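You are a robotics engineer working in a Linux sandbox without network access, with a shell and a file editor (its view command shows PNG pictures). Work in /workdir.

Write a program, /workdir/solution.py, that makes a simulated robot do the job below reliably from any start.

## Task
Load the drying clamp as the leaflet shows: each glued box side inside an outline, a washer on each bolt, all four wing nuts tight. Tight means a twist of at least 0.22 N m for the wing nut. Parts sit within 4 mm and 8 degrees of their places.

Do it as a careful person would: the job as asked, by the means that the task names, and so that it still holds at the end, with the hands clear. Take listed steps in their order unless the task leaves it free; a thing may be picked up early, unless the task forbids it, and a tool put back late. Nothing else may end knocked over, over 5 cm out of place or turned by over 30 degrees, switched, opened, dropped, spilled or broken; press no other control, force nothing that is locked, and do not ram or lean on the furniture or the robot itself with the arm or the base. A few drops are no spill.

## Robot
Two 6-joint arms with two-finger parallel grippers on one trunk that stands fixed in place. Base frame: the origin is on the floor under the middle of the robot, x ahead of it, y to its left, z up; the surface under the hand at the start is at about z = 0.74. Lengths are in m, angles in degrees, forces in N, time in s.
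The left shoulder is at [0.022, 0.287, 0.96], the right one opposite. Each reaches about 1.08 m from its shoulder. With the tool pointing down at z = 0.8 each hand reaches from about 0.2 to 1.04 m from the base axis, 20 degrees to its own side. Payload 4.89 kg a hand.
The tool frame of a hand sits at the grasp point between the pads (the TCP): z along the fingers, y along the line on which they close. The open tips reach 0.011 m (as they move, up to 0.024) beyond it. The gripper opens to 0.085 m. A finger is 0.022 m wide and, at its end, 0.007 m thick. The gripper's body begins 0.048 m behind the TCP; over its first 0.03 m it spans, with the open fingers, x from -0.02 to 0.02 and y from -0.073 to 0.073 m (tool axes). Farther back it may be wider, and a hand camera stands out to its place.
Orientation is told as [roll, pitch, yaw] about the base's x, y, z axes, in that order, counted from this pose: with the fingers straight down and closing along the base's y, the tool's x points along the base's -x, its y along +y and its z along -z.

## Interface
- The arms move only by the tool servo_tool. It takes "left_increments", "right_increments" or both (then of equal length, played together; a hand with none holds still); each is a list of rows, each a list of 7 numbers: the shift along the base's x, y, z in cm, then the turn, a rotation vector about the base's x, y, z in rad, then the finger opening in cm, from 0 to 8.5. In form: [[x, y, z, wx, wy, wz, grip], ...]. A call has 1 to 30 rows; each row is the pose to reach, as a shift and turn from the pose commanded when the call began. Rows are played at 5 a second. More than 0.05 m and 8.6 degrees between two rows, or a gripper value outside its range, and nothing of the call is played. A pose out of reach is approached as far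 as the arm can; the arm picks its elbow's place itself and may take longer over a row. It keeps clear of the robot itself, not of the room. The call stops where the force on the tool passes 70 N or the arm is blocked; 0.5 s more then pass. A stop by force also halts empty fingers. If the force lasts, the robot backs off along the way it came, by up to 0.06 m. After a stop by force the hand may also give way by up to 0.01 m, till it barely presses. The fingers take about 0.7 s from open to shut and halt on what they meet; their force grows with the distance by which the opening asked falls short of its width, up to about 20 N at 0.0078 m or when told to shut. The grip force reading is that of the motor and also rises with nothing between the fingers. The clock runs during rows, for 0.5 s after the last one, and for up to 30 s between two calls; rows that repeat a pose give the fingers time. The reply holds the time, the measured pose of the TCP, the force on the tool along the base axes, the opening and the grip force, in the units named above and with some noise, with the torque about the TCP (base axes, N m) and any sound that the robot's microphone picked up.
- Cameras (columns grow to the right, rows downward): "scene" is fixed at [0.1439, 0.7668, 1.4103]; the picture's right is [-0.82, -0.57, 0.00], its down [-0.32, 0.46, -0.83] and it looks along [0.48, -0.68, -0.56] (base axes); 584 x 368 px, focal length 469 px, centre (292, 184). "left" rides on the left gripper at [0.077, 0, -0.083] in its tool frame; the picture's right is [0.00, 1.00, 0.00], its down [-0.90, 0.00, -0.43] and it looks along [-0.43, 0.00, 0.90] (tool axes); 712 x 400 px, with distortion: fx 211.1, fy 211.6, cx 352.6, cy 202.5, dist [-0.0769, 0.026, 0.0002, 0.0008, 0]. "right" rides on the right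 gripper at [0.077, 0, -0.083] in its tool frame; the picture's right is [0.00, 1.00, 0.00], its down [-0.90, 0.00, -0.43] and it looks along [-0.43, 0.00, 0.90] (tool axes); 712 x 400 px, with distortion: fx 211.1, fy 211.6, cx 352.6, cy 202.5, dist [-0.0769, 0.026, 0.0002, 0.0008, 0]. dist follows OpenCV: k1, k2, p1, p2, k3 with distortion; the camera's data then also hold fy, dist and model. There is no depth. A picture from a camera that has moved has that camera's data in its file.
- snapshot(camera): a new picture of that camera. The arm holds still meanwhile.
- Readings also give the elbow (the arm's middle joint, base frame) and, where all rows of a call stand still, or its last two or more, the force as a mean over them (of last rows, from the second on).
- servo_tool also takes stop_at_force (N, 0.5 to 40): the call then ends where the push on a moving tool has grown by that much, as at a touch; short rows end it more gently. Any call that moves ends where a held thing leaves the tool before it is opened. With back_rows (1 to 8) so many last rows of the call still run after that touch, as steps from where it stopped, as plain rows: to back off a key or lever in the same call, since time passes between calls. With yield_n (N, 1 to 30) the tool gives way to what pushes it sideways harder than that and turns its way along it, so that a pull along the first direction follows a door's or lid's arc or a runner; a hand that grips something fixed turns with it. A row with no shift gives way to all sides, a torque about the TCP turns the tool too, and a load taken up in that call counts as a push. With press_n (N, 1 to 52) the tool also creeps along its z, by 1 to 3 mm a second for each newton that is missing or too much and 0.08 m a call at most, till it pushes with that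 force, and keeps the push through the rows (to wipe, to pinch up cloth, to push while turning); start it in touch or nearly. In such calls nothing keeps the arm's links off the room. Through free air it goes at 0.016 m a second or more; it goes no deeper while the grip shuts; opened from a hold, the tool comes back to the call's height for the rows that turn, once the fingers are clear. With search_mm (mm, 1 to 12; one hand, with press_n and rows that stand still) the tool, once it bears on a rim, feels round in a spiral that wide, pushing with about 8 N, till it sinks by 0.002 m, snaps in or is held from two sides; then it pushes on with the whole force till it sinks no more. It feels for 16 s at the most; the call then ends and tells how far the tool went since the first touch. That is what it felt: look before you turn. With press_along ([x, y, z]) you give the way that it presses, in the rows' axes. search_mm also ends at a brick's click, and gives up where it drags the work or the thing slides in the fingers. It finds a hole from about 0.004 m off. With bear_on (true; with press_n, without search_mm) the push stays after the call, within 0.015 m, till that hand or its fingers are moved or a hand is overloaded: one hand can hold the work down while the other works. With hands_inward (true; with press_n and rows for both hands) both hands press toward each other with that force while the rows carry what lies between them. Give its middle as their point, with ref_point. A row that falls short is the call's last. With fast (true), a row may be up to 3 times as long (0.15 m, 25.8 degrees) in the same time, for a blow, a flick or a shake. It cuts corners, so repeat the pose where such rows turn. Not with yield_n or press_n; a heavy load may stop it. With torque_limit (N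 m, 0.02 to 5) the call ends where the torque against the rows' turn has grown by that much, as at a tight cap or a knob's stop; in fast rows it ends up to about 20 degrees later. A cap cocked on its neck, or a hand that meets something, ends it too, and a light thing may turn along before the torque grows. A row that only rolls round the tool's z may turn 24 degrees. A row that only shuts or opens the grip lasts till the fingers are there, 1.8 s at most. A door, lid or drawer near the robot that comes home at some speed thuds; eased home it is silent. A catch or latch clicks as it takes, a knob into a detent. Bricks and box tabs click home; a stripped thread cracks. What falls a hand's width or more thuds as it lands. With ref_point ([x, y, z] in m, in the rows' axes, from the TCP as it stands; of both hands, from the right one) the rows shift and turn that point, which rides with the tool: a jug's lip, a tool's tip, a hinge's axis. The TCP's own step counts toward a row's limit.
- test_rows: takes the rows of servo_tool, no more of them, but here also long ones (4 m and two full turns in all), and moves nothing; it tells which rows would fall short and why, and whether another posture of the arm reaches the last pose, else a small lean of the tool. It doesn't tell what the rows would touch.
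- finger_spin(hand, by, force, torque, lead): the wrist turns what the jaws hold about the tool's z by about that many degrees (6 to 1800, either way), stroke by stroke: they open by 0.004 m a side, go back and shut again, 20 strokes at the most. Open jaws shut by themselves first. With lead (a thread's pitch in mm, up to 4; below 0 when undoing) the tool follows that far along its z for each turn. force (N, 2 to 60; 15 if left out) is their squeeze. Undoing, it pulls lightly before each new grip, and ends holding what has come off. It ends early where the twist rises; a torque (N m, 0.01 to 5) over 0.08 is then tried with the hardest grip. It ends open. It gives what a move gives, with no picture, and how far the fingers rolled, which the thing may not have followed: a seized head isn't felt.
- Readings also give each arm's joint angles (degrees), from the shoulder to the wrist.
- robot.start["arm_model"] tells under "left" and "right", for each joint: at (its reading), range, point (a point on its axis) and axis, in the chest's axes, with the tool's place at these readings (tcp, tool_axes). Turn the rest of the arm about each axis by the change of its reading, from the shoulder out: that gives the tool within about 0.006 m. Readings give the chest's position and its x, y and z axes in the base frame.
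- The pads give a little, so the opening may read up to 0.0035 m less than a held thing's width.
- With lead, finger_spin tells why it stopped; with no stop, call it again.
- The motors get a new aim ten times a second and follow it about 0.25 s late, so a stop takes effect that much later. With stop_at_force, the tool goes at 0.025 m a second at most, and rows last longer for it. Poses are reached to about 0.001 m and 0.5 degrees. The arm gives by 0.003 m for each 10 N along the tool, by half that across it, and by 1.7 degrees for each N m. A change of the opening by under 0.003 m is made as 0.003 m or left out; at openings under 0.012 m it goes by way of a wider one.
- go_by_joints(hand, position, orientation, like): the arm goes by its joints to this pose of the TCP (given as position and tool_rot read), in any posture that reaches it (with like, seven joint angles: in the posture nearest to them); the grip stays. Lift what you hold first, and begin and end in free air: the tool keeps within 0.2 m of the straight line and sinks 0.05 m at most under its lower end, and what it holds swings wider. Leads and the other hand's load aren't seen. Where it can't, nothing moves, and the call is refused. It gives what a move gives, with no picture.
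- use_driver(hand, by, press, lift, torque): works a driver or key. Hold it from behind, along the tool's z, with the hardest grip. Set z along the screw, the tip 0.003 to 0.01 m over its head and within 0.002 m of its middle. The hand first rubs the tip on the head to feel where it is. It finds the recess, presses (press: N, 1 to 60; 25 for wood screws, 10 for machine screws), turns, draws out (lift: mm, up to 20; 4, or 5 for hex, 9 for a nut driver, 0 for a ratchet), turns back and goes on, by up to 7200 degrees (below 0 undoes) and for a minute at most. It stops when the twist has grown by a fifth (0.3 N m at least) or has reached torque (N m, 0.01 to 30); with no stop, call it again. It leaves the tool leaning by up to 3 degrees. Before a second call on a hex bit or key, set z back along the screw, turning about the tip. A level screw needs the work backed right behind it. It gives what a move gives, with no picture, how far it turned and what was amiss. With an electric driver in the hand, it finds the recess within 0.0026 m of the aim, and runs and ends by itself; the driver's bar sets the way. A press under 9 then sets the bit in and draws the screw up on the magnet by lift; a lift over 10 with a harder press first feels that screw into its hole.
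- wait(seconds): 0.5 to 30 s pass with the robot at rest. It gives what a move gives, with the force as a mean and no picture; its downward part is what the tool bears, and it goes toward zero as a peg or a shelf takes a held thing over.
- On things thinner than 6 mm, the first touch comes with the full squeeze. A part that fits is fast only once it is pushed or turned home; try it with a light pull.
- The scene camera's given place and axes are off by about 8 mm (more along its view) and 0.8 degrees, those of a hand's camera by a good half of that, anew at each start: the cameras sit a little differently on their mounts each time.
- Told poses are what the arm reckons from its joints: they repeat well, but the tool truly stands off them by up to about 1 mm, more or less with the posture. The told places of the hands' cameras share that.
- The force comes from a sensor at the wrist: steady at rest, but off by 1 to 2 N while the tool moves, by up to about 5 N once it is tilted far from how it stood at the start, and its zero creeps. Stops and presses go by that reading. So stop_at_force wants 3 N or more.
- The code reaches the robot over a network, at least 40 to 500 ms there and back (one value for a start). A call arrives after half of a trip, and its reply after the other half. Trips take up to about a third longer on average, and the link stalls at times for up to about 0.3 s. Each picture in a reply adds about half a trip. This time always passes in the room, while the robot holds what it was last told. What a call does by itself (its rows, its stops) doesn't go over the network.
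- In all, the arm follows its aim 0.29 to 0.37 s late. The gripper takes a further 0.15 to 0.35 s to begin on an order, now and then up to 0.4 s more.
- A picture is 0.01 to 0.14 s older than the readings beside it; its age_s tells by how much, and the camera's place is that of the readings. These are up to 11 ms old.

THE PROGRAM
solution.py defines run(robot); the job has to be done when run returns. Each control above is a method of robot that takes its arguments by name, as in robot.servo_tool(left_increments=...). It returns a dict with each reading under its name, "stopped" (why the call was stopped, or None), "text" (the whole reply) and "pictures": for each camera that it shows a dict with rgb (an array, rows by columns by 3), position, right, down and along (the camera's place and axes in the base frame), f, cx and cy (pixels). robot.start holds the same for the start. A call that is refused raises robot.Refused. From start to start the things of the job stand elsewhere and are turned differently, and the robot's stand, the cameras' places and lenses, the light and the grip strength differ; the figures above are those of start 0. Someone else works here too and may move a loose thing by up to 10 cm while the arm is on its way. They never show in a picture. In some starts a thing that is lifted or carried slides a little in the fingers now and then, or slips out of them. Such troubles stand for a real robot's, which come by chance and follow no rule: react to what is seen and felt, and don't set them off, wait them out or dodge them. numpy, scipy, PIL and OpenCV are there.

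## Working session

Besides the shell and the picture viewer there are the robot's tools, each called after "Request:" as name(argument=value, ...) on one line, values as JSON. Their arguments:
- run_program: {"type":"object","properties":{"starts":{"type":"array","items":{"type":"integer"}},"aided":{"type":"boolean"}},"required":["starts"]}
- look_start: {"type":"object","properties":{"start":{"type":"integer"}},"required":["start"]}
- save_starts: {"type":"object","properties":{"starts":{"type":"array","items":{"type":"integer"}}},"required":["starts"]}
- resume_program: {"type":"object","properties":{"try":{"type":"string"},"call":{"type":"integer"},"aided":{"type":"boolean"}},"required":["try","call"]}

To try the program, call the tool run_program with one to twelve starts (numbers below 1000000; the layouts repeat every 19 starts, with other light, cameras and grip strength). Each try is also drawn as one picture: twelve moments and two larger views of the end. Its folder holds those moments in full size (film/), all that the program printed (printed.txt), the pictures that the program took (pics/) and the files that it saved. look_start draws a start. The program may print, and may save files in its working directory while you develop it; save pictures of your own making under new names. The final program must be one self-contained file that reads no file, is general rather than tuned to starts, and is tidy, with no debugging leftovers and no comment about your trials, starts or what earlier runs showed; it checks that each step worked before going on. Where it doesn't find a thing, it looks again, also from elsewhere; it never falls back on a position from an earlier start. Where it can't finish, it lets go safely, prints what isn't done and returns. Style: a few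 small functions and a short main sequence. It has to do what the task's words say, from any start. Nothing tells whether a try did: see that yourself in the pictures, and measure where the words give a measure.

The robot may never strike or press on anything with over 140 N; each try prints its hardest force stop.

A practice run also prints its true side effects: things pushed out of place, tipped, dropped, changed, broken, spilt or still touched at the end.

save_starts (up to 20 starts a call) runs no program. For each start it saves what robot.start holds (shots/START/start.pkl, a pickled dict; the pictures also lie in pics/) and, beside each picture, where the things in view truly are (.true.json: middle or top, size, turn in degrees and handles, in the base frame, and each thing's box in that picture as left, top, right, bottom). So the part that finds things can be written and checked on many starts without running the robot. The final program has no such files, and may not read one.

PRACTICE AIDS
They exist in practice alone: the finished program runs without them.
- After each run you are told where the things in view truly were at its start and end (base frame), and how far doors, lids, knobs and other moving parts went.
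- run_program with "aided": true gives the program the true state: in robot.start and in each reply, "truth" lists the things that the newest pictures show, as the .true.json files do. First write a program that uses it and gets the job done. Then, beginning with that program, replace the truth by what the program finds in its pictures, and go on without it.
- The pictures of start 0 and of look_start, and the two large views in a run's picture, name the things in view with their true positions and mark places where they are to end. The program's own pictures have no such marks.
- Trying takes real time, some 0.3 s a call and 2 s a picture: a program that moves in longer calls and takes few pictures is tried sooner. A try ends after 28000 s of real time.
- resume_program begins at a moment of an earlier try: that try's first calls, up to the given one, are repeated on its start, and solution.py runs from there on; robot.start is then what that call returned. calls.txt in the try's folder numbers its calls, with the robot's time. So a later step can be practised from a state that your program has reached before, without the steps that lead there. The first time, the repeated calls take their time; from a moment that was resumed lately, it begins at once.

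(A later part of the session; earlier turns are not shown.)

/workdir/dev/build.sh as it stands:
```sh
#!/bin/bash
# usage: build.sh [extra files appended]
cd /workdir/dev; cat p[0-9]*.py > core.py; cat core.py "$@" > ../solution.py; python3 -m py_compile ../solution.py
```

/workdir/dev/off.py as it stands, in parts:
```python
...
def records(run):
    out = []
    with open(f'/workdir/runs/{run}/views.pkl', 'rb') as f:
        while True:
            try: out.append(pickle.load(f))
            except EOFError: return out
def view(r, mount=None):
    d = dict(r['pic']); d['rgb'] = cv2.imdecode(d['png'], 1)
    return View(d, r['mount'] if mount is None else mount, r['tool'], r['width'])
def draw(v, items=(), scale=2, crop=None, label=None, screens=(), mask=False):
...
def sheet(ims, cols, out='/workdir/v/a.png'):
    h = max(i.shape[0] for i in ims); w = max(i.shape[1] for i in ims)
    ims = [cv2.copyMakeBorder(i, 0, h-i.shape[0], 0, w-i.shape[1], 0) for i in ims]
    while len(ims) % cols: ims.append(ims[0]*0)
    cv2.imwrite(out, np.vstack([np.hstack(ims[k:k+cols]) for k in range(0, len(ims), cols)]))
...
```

```bash
cd /workdir; cat dev/p3_shapes.py dev/p4_view.py dev/p5_calib.py
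```

```text
# ---------------------------------------------------------------- shapes

STEP, DARK_LINE, BRIGHT_LINE = 0, 1, -1


def rectangle(half_x, half_y, x=0.0, y=0.0):
    return np.array([[1, 1], [-1, 1], [-1, -1], [1, -1]]) * [half_x, half_y] + [x, y]


def circle(radius, x=0.0, y=0.0):
    angles = np.arange(16) * np.pi / 8
    return 1.01 * radius * np.c_[np.cos(angles), np.sin(angles)] + [x, y]


def edge_samples(start, end, face_a, face_b, spacing, look=STEP, rounded=False):
    """Rows of: a point on the edge, its direction, the two faces' normals, its look, its roundness."""
    count = max(1, round(np.linalg.norm(end - start) / spacing))
    return [[*(start + (end - start) * (k + 0.5) / count), *unit(end - start), *face_a, *face_b, look, rounded]
            for k in range(count)]


def marking(outline, z, look, spacing):
    """The edge samples of a line or a hole's rim on a top face."""
    corners, up = np.c_[outline, np.full(len(outline), z)], [0, 0, 1]
    return [row for a, b in zip(corners, np.roll(corners, -1, 0)) for row in edge_samples(a, b, up, up, spacing, look)]


class Prism:
    """A convex, anticlockwise outline drawn out from z = low to z = high, set at a pose."""

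    def __init__(self, outline, low, high, pose=np.eye(4)):
        outline = np.asarray(outline)
        sides = np.roll(outline, -1, 0) - outline
        normals = np.vstack([unit(np.c_[sides[:, 1], -sides[:, 0], 0 * sides[:, 0]]), [0, 0, 1], [0, 0, -1]])
        self.bottom, self.top = (carry(pose, np.c_[outline, np.full(len(outline), z)]) for z in (low, high))
        self.normals = normals @ pose[:3, :3].T
        self.offsets = (self.normals * np.vstack([self.top, self.top[0], self.bottom[0]])).sum(1)

    def edges(self, spacing):
        rows, walls = [], self.normals[:-2]
        for k, wall in enumerate(walls):
            after = (k + 1) % len(walls)
            rows += edge_samples(self.top[k], self.top[after], wall, self.normals[-2], spacing)
            rows += edge_samples(self.bottom[k], self.bottom[after], wall, self.normals[-1], spacing)
            rows += edge_samples(self.bottom[k], self.top[k], wall, walls[k - 1], spacing,
                                 rounded=wall @ walls[k - 1] > 0.7)
        return rows

    def gap(self, points):
        """About how far points lie outside; below zero inside."""
        return (points @ self.normals.T - self.offsets).max(-1)

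    def hides(self, eye, points, margin):
        """Which of the points the prism, grown by the margin, hides from the eye."""
        rate = (points - eye) @ self.normals.T + 1e-12
        crossing = (self.offsets + margin - self.normals @ eye) / rate
        enter = np.where(rate < 0, crossing, 0).max(1)
        return enter < np.minimum(np.where(rate > 0, crossing, 1).min(1), 1)


class Shape:
    """A rigid thing: prisms, and markings on their top faces."""

    def __init__(self, prisms, spacing, markings=()):
        self.prisms = prisms
        self.samples = np.array([row for prism in prisms for row in prism.edges(spacing)]
                                + [row for mark in markings for row in marking(*mark, spacing)])
        self.points = self.samples[:, :3]

    def gap(self, points):
        return np.min([prism.gap(points) for prism in self.prisms], 0)

    def hides(self, eye, points, margin):
        return np.any([prism.hides(eye, points, margin) for prism in self.prisms], 0)

    def seen_from(self, eye):
        """The edge samples that an eye sees, both in the shape's own frame."""
        rays = unit(eye - self.points)
        a, b = ((rays * self.samples[:, k:k + 3]).sum(1) > 0 for k in (6, 9))
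        samples = self.samples[np.where(self.samples[:, 13] > 0, a ^ b, a | b)]
        return samples[~self.hides(eye, samples[:, :3], -0.0003)]


@lru_cache(None)
def gripper_shape(millimetres):
    """The gripper with its camera at an opening, in the tool's frame."""
    half, tip = millimetres / 2000, tip_reach(millimetres / 1000)
    sideways = turn(*np.full(3, 2 * np.pi / 3 / np.sqrt(3)))  # outlines in y and z, drawn out along x
    outlines = [
        ([(half, tip - 0.04), (half + 0.0075, tip - 0.04), (half + 0.0075, tip), (half, tip)], 0.011),
        ([(half + 0.004, tip - 0.05), (half + 0.017, tip - 0.05), (half + 0.013, tip - 0.022),
          (half + 0.004, tip - 0.015)], 0.011),
        ([(0.006, -0.085), (0.055 + half / 2.5, -0.085), (0.056 + half / 2.5, -0.055), (half + 0.030, tip - 0.046),
          (half + 0.002, tip - 0.037)], 0.020)]
    prisms = [Prism(outline, -width, width, turn(z=angle) @ sideways)
              for outline, width in outlines for angle in (0, np.pi)]
    prisms += [Prism(circle(0.04), -0.30, -0.062), Prism(rectangle(0.03, 0.016, 0.07), -0.13, -0.072)]
    return Shape(prisms, 0.01)


BASE_HEIGHT, BOLT_LENGTH = 0.012, 0.085
SIDE_HEIGHT, CAUL_HEIGHT, BATTEN_HEIGHT, WASHER_HEIGHT = 0.012, 0.005, 0.018, 0.002
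BOLTS = rectangle(0.048, 0.051)
OUTLINES = [rectangle(0.026, 0.037, x) for x in (0.048, -0.048)]
WING = np.array([(0.0065, 0.0025), (0.0155, 0.0070), (0.0195, 0.0130), (0.0195, 0.0160), (0.0175, 0.0208),
                 (0.0125, 0.0208), (0.0065, 0.0100)])

# The base's frame lies in its top face; every other part's frame lies in its underside.
BASE_SHAPE = Shape([Prism(rectangle(0.09, 0.07), -BASE_HEIGHT, 0)]
                   + [Prism(circle(0.004, *bolt), 0, BOLT_LENGTH) for bolt in BOLTS],
                   0.007, [(outline, 0, BRIGHT_LINE) for outline in OUTLINES])
SIDE_SHAPE = Shape([Prism(rectangle(0.024, 0.035), 0, SIDE_HEIGHT)], 0.004)
CAUL_SHAPE = Shape([Prism(rectangle(0.078, 0.064), 0, CAUL_HEIGHT), Prism(rectangle(0.006, 0.028), CAUL_HEIGHT, 0.017)],
                   0.006, [(outline, CAUL_HEIGHT, DARK_LINE) for outline in OUTLINES]
                   + [(circle(0.0047, *bolt), CAUL_HEIGHT, STEP) for bolt in BOLTS])
BATTEN_SHAPE = Shape([Prism(rectangle(0.013, 0.066), 0, BATTEN_HEIGHT)], 0.005,
                     [(circle(0.0047, 0, y), BATTEN_HEIGHT, STEP) for y in (0.051, -0.051)])
WASHER_SHAPE = Shape([Prism(circle(0.012), 0, WASHER_HEIGHT)], 0.002, [(circle(0.0045), WASHER_HEIGHT, STEP)])
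NUT_SHAPE = Shape([Prism(circle(0.008), 0, 0.010)]
                  + [Prism(WING, -0.0025, 0.0025, turn(z=angle) @ turn(x=np.pi / 2)) for angle in (np.pi / 2, -np.pi / 2)],
                  0.002, [(circle(0.0037), 0.010, STEP)])


# ---------------------------------------------------------------- fitting shapes to pictures

class View:
    """A hand camera's picture, with the hand's pose and opening when it was taken."""

    def __init__(self, picture, mount, tool, opening):
        axes = np.column_stack([picture["right"], picture["down"], picture["along"]])
        self.told = shift(*picture["position"])
        self.told[:3, :3] = Rotation.from_matrix(axes).as_matrix()
        self.camera, self.tool = self.told @ mount, tool
        self.gripper = gripper_shape(round(1000 * min(opening, 0.085)))
        self.focal = np.array([picture["f"], picture.get("fy", picture["f"])])
        self.centre = np.array([picture["cx"], picture["cy"]])
        self.lens = picture.get("dist", np.zeros(5))
        self.rgb = np.asarray(picture["rgb"], np.float32)
        self.tones = self.rgb @ np.float32([[1 / 3, 1.5, 0.6], [1 / 3, -1.5, 0.6], [1 / 3, 0, -1.2]])

    def project(self, points, camera=None):
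        local = carry(np.linalg.inv(self.camera if camera is None else camera), points)
        x, y = np.moveaxis(local[..., :2] / np.maximum(local[..., 2:], 1e-3), -1, 0)
        k1, k2, p1, p2, k3 = self.lens
        square = x * x + y * y
        radial = 1 + square * (k1 + square * (k2 + square * k3))
        return np.stack([x * radial + 2 * p1 * x * y + p2 * (square + 2 * x * x),
                         y * radial + 2 * p2 * x * y + p1 * (square + 2 * y * y)], -1) * self.focal + self.centre

    def shows(self, points, screens=()):
        """Which points are in the picture, not behind the fingers or a screen (a shape with its pose)."""
        pixels = self.project(points)
        inside = np.all((pixels > 4) & (pixels < np.array(self.rgb.shape[1::-1]) - 5), -1)
        inside &= unit(points - self.camera[:3, 3]) @ self.camera[:3, 2] > 0.45
        to_tool = np.linalg.inv(self.tool)
        eye, local = carry(to_tool, self.camera[:3, 3]), carry(to_tool, points[inside])
        inside[inside] = ~np.any([prism.hides(eye, local, 0.0008) for prism in self.gripper.prisms[:-1]], 0)
        for shape, pose in screens:
            to_shape = np.linalg.inv(pose)
            inside &= ~shape.hides(carry(to_shape, self.camera[:3, 3]), carry(to_shape, points), 0.001)
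        return inside

    def colour(self, points, screens=()):
        """The median colour at those of the points that show, or None."""
        pixels = self.project(points[self.shows(points, screens)]).round().astype(int)
        return np.median(self.rgb[pixels[:, 1], pixels[:, 0]], 0) if len(pixels) else None


class Probe:
    """How strongly a picture shows each edge of a shape, at offsets across the edge's expected place."""

    def __init__(self, view, shape, pose, reach, screens):
        samples = shape.seen_from(carry(np.linalg.inv(pose), view.camera[:3, 3]))
        self.expected = len(samples)
        samples = samples[view.shows(carry(pose, samples[:, :3]), screens)]
        self.view, self.points, look = view, samples[:, :3], samples[:, 12:13]
        self.pixels = view.project(carry(pose, self.points))
        along = unit(view.project(carry(pose, self.points + 1e-4 * samples[:, 3:6])) - self.pixels)
        self.across = along[:, ::-1] * [1, -1]
        self.slopes = np.stack([self.offsets(pose @ nudge(step)) / 1e-4 for step in 1e-4 * np.eye(6)], 1)

        self.reach, steps = reach, np.arange(-reach - 3, reach + 3.1, 0.5)
        grid = (self.pixels[:, None, None] + steps[:, None, None] * self.across[:, None, None]
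                + np.array([-1.2, 0, 1.2])[:, None] * along[:, None, None])
        profile = np.stack([map_coordinates(view.tones[..., k], [grid[..., 1], grid[..., 0]], order=1, mode="nearest")
                            for k in range(3)], -1).mean(2)
        step = np.linalg.norm(gaussian_filter1d(profile, 1.5, axis=1, order=1), axis=2) * 2
        line = np.maximum(look * gaussian_filter1d(profile[..., 0], 2.0, axis=1, order=2), 0) * 8
        self.contrast = np.where(look == STEP, step, line)[:, 6:-6]
        floor = 3 + 0.04 * gaussian_filter1d(profile[..., 0], 4, axis=1)[:, 6:-6]
        self.strength = self.contrast ** 2 / (self.contrast ** 2 + floor ** 2)
        self.strength *= (self.contrast / (maximum_filter1d(self.contrast, 7, axis=1) + 1e-6)) ** 2

    def offsets(self, pose, camera=None):
        return ((self.view.project(carry(pose, self.points), camera) - self.pixels) * self.across).sum(1)

    def peaks(self):
        """Each edge's offset in pixels, and how far it can be trusted."""
        rows, last = np.arange(len(self.points)), self.contrast.shape[1] - 1
        best = (self.contrast * np.exp(-np.linspace(-0.8, 0.8, last + 1) ** 2)).argmax(1).clip(1, last - 1)
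        before, at, after = (self.contrast[rows, best + k] for k in (-1, 0, 1))
        fraction = 0.5 * (before - after) / np.minimum(before - 2 * at + after, -1e-6)
        return (best + fraction.clip(-1.5, 1.5)) / 2 - self.reach, self.strength[rows, best] * (abs(fraction) < 1.5)


@dataclass
class Fit:
    pose: np.ndarray
    support: float  # the share of the edges in view that the pictures bear out
    in_view: float  # the share of the shape's edges that are in view
    probes: list


def departure(guess, pose):
    local = np.linalg.inv(guess) @ pose
    return np.r_[local[:3, 3], Rotation.from_matrix(local[:3, :3]).as_rotvec()]


def search_pose(probes, pose, spread):
    """The pose near this one under which the probed edges are strongest, by ever closer random tries."""
    random = np.random.default_rng(0)
    slopes = np.vstack([probe.slopes for probe in probes])
    strength, reach = np.vstack([probe.strength for probe in probes]), probes[0].reach
    rows, tries = np.arange(len(slopes)), random.normal(size=(1500, 6)) * spread
    for blur in (3.0, 2.2, 1.5, 1.0, 0.7):
        columns = (2 * (tries @ slopes.T + reach)).round().astype(int).clip(0, 4 * reach)
        score = gaussian_filter1d(strength, blur, axis=1)[rows, columns].mean(1)
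        best = tries[np.argsort(0.003 * ((tries / spread) ** 2).sum(1) - score)[:40]]
        pairs = random.integers(40, size=(3, 600))
        tries = np.vstack([best, best[pairs[0] // 2] + 0.6 * (best[pairs[1]] - best[pairs[2]])])
    return pose @ nudge(best[0])


def fit_shape(shape, guess, views, spread, screens=()):
    """Fits a shape's pose to pictures; spread tells how far off the guess may be, in the shape's axes."""
    pose, spread = guess, np.asarray(spread)
    for reach in (14, 2, 2, 2):
        probes = [Probe(view, shape, pose, reach, screens) for view in views]
        if sum(len(probe.points) for probe in probes) < 12:
            return Fit(guess, 0.0, 0.0, [])
        if reach > 2:
            pose = search_pose(probes, pose, spread)
            continue
        offsets, trust = np.hstack([probe.peaks() for probe in probes])
        slopes, change = np.vstack([probe.slopes for probe in probes]), np.zeros(6)
        for _ in range(5):
            weights = 2 * trust / (1 + ((offsets - slopes @ change) / 0.5) ** 2)
            change = np.linalg.solve(slopes.T * weights @ slopes + np.diag(spread ** -2.0),
                                     slopes.T @ (weights * offsets) - departure(guess, pose) / spread ** 2)
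        pose = pose @ nudge(change)
    support = np.mean(trust * np.exp(-(offsets - slopes @ change) ** 2 / 1.5))
    return Fit(pose, support, len(offsets) / sum(probe.expected for probe in probes), probes)


def fit_mount(views, guess, top):
    """The camera's true place on its mount and the base's pose, from pictures of the base and its felt top."""
    fits = [fit_shape(BASE_SHAPE, guess, [view], [0.006] * 3 + [0.01, 0.01, 0.03]) for view in views]
    probes = [fit.probes[0] for fit in fits if fit.support > 0.4]
    if len(probes) < 3:
        return None
    peaks = [probe.peaks() for probe in probes]
    guess = level(*guess[:2, 3], top, heading(guess))

    def misfit(x):
        pose, mount = guess @ nudge(x[6:]), nudge(x[:6])
        return np.hstack([(probe.offsets(pose, probe.view.told @ mount) - offsets) * np.sqrt(trust)
                          for probe, (offsets, trust) in zip(probes, peaks)])

    x = np.zeros(12)
    for scale in (10, 1, 0.5, 0.3, 0.3, 0.3):
        weights = 1 / np.sqrt(1 + (misfit(x) / scale) ** 2)
        x = least_squares(lambda x: np.r_[weights * misfit(x), x[8] / 1e-5, x[9:11] / 0.001], x, x_scale=1e-3).x
    return nudge(x[:6]), guess @ nudge(x[6:])
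```

```bash
cd /workdir; cat dev/rec.py dev/off.py dev/t3.py dev/e3.py dev/mont.py
```

```text
import pickle as _pk
_log = []
_tag = ['']
_look = Arm.look
def _rec(self):
    r = self.robot.snapshot(camera=self.side)
    pic = r['pictures'][self.side]
    d = {k: v for k, v in pic.items() if k != 'rgb'}
    d['png'] = cv2.imencode('.png', np.ascontiguousarray(pic['rgb']))[1]
    with open('views.pkl', 'ab') as f:
        _pk.dump(dict(pic=d, side=self.side, mount=self.mount, tool=self.pose, width=self.width, tag=_tag[0], truth=r.get('truth'), clamp=self.clamp), f)
    _log.append(1)
    v = View(pic, self.mount, self.pose, self.width); v.n = len(_log) - 1
    return v
Arm.look = _rec
def show(a, tag):
    e = Rotation.from_matrix((a.pose @ DOWN)[:3, :3]).as_euler('xyz', degrees=True)
    print(tag, a.pose[:3, 3].round(4), e.round(1), 'w', a.width, 'f', a.force, 't', a.torque)
def tool(x, y, z, yaw=0, pitch=0): return level(x, y, z, yaw*DEG) @ turn(y=pitch*DEG) @ DOWN
import pickle, sys, time, glob
sys.path.insert(0, '/workdir/dev')
from core import *
np.set_printoptions(suppress=True, linewidth=170)
def records(run):
    out = []
    with open(f'/workdir/runs/{run}/views.pkl', 'rb') as f:
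        while True:
            try: out.append(pickle.load(f))
            except EOFError: return out
def view(r, mount=None):
    d = dict(r['pic']); d['rgb'] = cv2.imdecode(d['png'], 1)
    return View(d, r['mount'] if mount is None else mount, r['tool'], r['width'])
def draw(v, items=(), scale=2, crop=None, label=None, screens=(), mask=False):
    im = cv2.resize(v.rgb.astype(np.uint8)[:, :, ::-1], None, fx=scale, fy=scale, interpolation=cv2.INTER_CUBIC)
    if mask:
        for p in v.gripper.prisms[:-2]:
            uv = v.project(carry(v.tool, np.array(p.edges(.002))[:, :3]))
            for q in (uv + .5)*scale - .5:
                if abs(q).max() < 5000: cv2.circle(im, tuple(np.round(q).astype(int)), 0, (0, 255, 255), -1)
    for it in items:
        shape, pose = it[:2]; col = it[2] if len(it) > 2 else (0, 0, 255)
        s = shape.seen_from(carry(np.linalg.inv(pose), v.camera[:3, 3]))
        P = carry(pose, s[:, :3]); P = P[v.shows(P, screens)]
        for q in (v.project(P) + .5)*scale - .5: cv2.circle(im, tuple(np.round(q).astype(int)), 1 if scale > 2.5 else 0, col, -1)
    if crop is not None:
        if len(crop) == 2:
            c = v.project(np.array(crop[0], float)[None])[0]; h = crop[1]
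            im = cv2.getRectSubPix(im, (int(2*h*scale), int(2*h*scale)), tuple((c*scale).round().clip(0, [im.shape[1]-1, im.shape[0]-1])))
        else: im = im[int(crop[1]*scale):int(crop[3]*scale), int(crop[0]*scale):int(crop[2]*scale)]
    im = np.ascontiguousarray(im)
    if label: cv2.putText(im, label, (3, 14), 0, .45, (0, 0, 255), 1)
    return im
def sheet(ims, cols, out='/workdir/v/a.png'):
    h = max(i.shape[0] for i in ims); w = max(i.shape[1] for i in ims)
    ims = [cv2.copyMakeBorder(i, 0, h-i.shape[0], 0, w-i.shape[1], 0) for i in ims]
    while len(ims) % cols: ims.append(ims[0]*0)
    cv2.imwrite(out, np.vstack([np.hstack(ims[k:k+cols]) for k in range(0, len(ims), cols)]))
def fmt(p):
    return '%.4f %.4f %.4f ' % tuple(p[:3, 3]) + 'r%.1f p%.1f y%.2f' % tuple(Rotation.from_matrix(p[:3, :3]).as_euler('xyz', degrees=True))
def true_base(recs):
    b = [t for r in recs for t in r['truth'] if 'base' in t['name']][0]
    return level(*b['centre'][:2], .752, b['yaw']*DEG)
from off import *
import re
ims=[]
for run in sys.argv[1:]:
    recs=records(run); B=true_base(recs)
    tops=dict((m[0],float(m[1])) for m in re.findall(r'touch (\w+) \w+ ([\d.]+)',open(f'../runs/{run}/printed.txt').read()))
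    mounts={}
    for side in ('left','right'):
        rs=[r for r in recs if r['side']==side and r['tag'] in('cal','over')]
        t=time.time(); m,b=fit_mount([view(r) for r in rs],B,tops[side]); mounts[side]=(m,b)
        fs=[fit_shape(BASE_SHAPE,b,[view(r,m)],[.001,.001,1e-5,1e-5,1e-5,.01]) for r in rs]
        print(run,side,(departure(np.eye(4),m)*np.r_[[1e3]*3,[1/DEG]*3]).round(2),'dB',(departure(B,b)*np.r_[[1e3]*3,[1/DEG]*3]).round(2),'sup',[round(float(f.support),2) for f in fs],'d',[round(float(distance(f.pose,b)*1e3),2) for f in fs])
        if side=='left':
            ims.append(draw(view(rs[2],m),[(BASE_SHAPE,b)],2,(130,40,580,400),mask=True))
            ims.append(draw(view([r for r in recs if r['tag']=='touch'][0],m),[(BASE_SHAPE,b)],2,(130,40,580,400),mask=True))
    pickle.dump(mounts,open(f'../v/{run}.mounts','wb'))
sheet(ims[:4],2)
def run(robot):
    L, R = Arm(robot, 'left'), Arm(robot, 'right')
    b = [t for t in robot.start['truth'] if 'base' in t['name']][0]
    c = np.array([*b['centre'][:2], .752]); yaw = b['yaw']*DEG
    R.go(tool(.4, -.42, 1.0))
    for a in (L, R):
        _tag[0] = 'over'
        a.look_at([.72, 0, .75], 0, 1.0)
        pan = a.posture(level(*c) @ DOWN)[1]
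        _tag[0] = 'cal'
        for k in (-135, -45, 45, 135):
            a.look_at(c, pan + k*DEG, .885)
        T = level(*c[:2], .885, pan + wrap(yaw + np.pi/2 - pan, np.pi)) @ DOWN
        a.opening = 0
        a.go(T); a.go(shift(z=-.095) @ T); t = a.feel(shift(z=-.118) @ T, step=.002)
        print('touch', a.side, t, a.pose[2, 3] - tip_reach(0), a.force)
        _tag[0] = 'touch'; a.look()
        a.go(T); a.opening = .085
        _tag[0] = 'survey'
        for dx, dy in ((-.17, .26), (0, .26), (.14, .26)):
            a.look_at(c + [dx, dy*a.outward, 0], 0, .93)
        _tag[0] = 'close'
        for dx, dy, y, z in (((-.13, .17, 0, .87), (-.06, .17, 100, .87), (-.1, .25, -60, .81)) if a is L else ((.09, -.37, 0, .82), (-.1, -.33, 70, .82))):
            a.look_at(c + [dx, dy, 0], y*DEG, z)
        a.go(shift(z=.1) @ a.aim)
        a.go(tool(.4, .42*a.outward, 1.0))
import sys, cv2, numpy as np
# usage: mont.py out cols scale [crop=x0,y0,x1,y1] [rot] files...
a=sys.argv[1:]; out=a.pop(0); cols=int(a.pop(0)); sc=float(a.pop(0)); crop=None; rot=False
while a and (a[0].startswith('crop=') or a[0]=='rot'):
    t=a.pop(0)
    if t=='rot': rot=True
    else: crop=[int(v) for v in t[5:].split(',')]
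ims=[]
for f in a:
    im=cv2.imread(f)
    if crop: im=im[crop[1]:crop[3],crop[0]:crop[2]]
    if rot: im=np.ascontiguousarray(im[::-1,::-1])
    im=cv2.resize(im,None,fx=sc,fy=sc,interpolation=cv2.INTER_CUBIC if sc>1 else cv2.INTER_AREA)
    cv2.putText(im,f.split('/')[-1][:-4],(3,14),0,0.45,(0,0,255),1)
    ims.append(im)
h=max(i.shape[0] for i in ims); w=max(i.shape[1] for i in ims)
ims=[cv2.copyMakeBorder(i,0,h-i.shape[0],0,w-i.shape[1],0) for i in ims]
while len(ims)%cols: ims.append(ims[0]*0)
cv2.imwrite(out,np.vstack([np.hstack(ims[k:k+cols]) for k in range(0,len(ims),cols)]))
```

```bash
cd /workdir/dev; cat > t4.py <<'E'
from off import *
run=sys.argv[1]; tags=sys.argv[2].split(',')
recs=records(run)
ims=[draw(view(r),scale=float(sys.argv[3]) if len(sys.argv)>3 else 1,label=f"{i} {r['side']} {r['tag']}") for i,r in enumerate(recs) if r['tag'] in tags]
sheet(ims,int(sys.argv[4]) if len(sys.argv)>4 else 2)
E
python3 t4.py 009_start19 over,survey; ./build.sh rec.py e3.py
```

```text
(no output)
```

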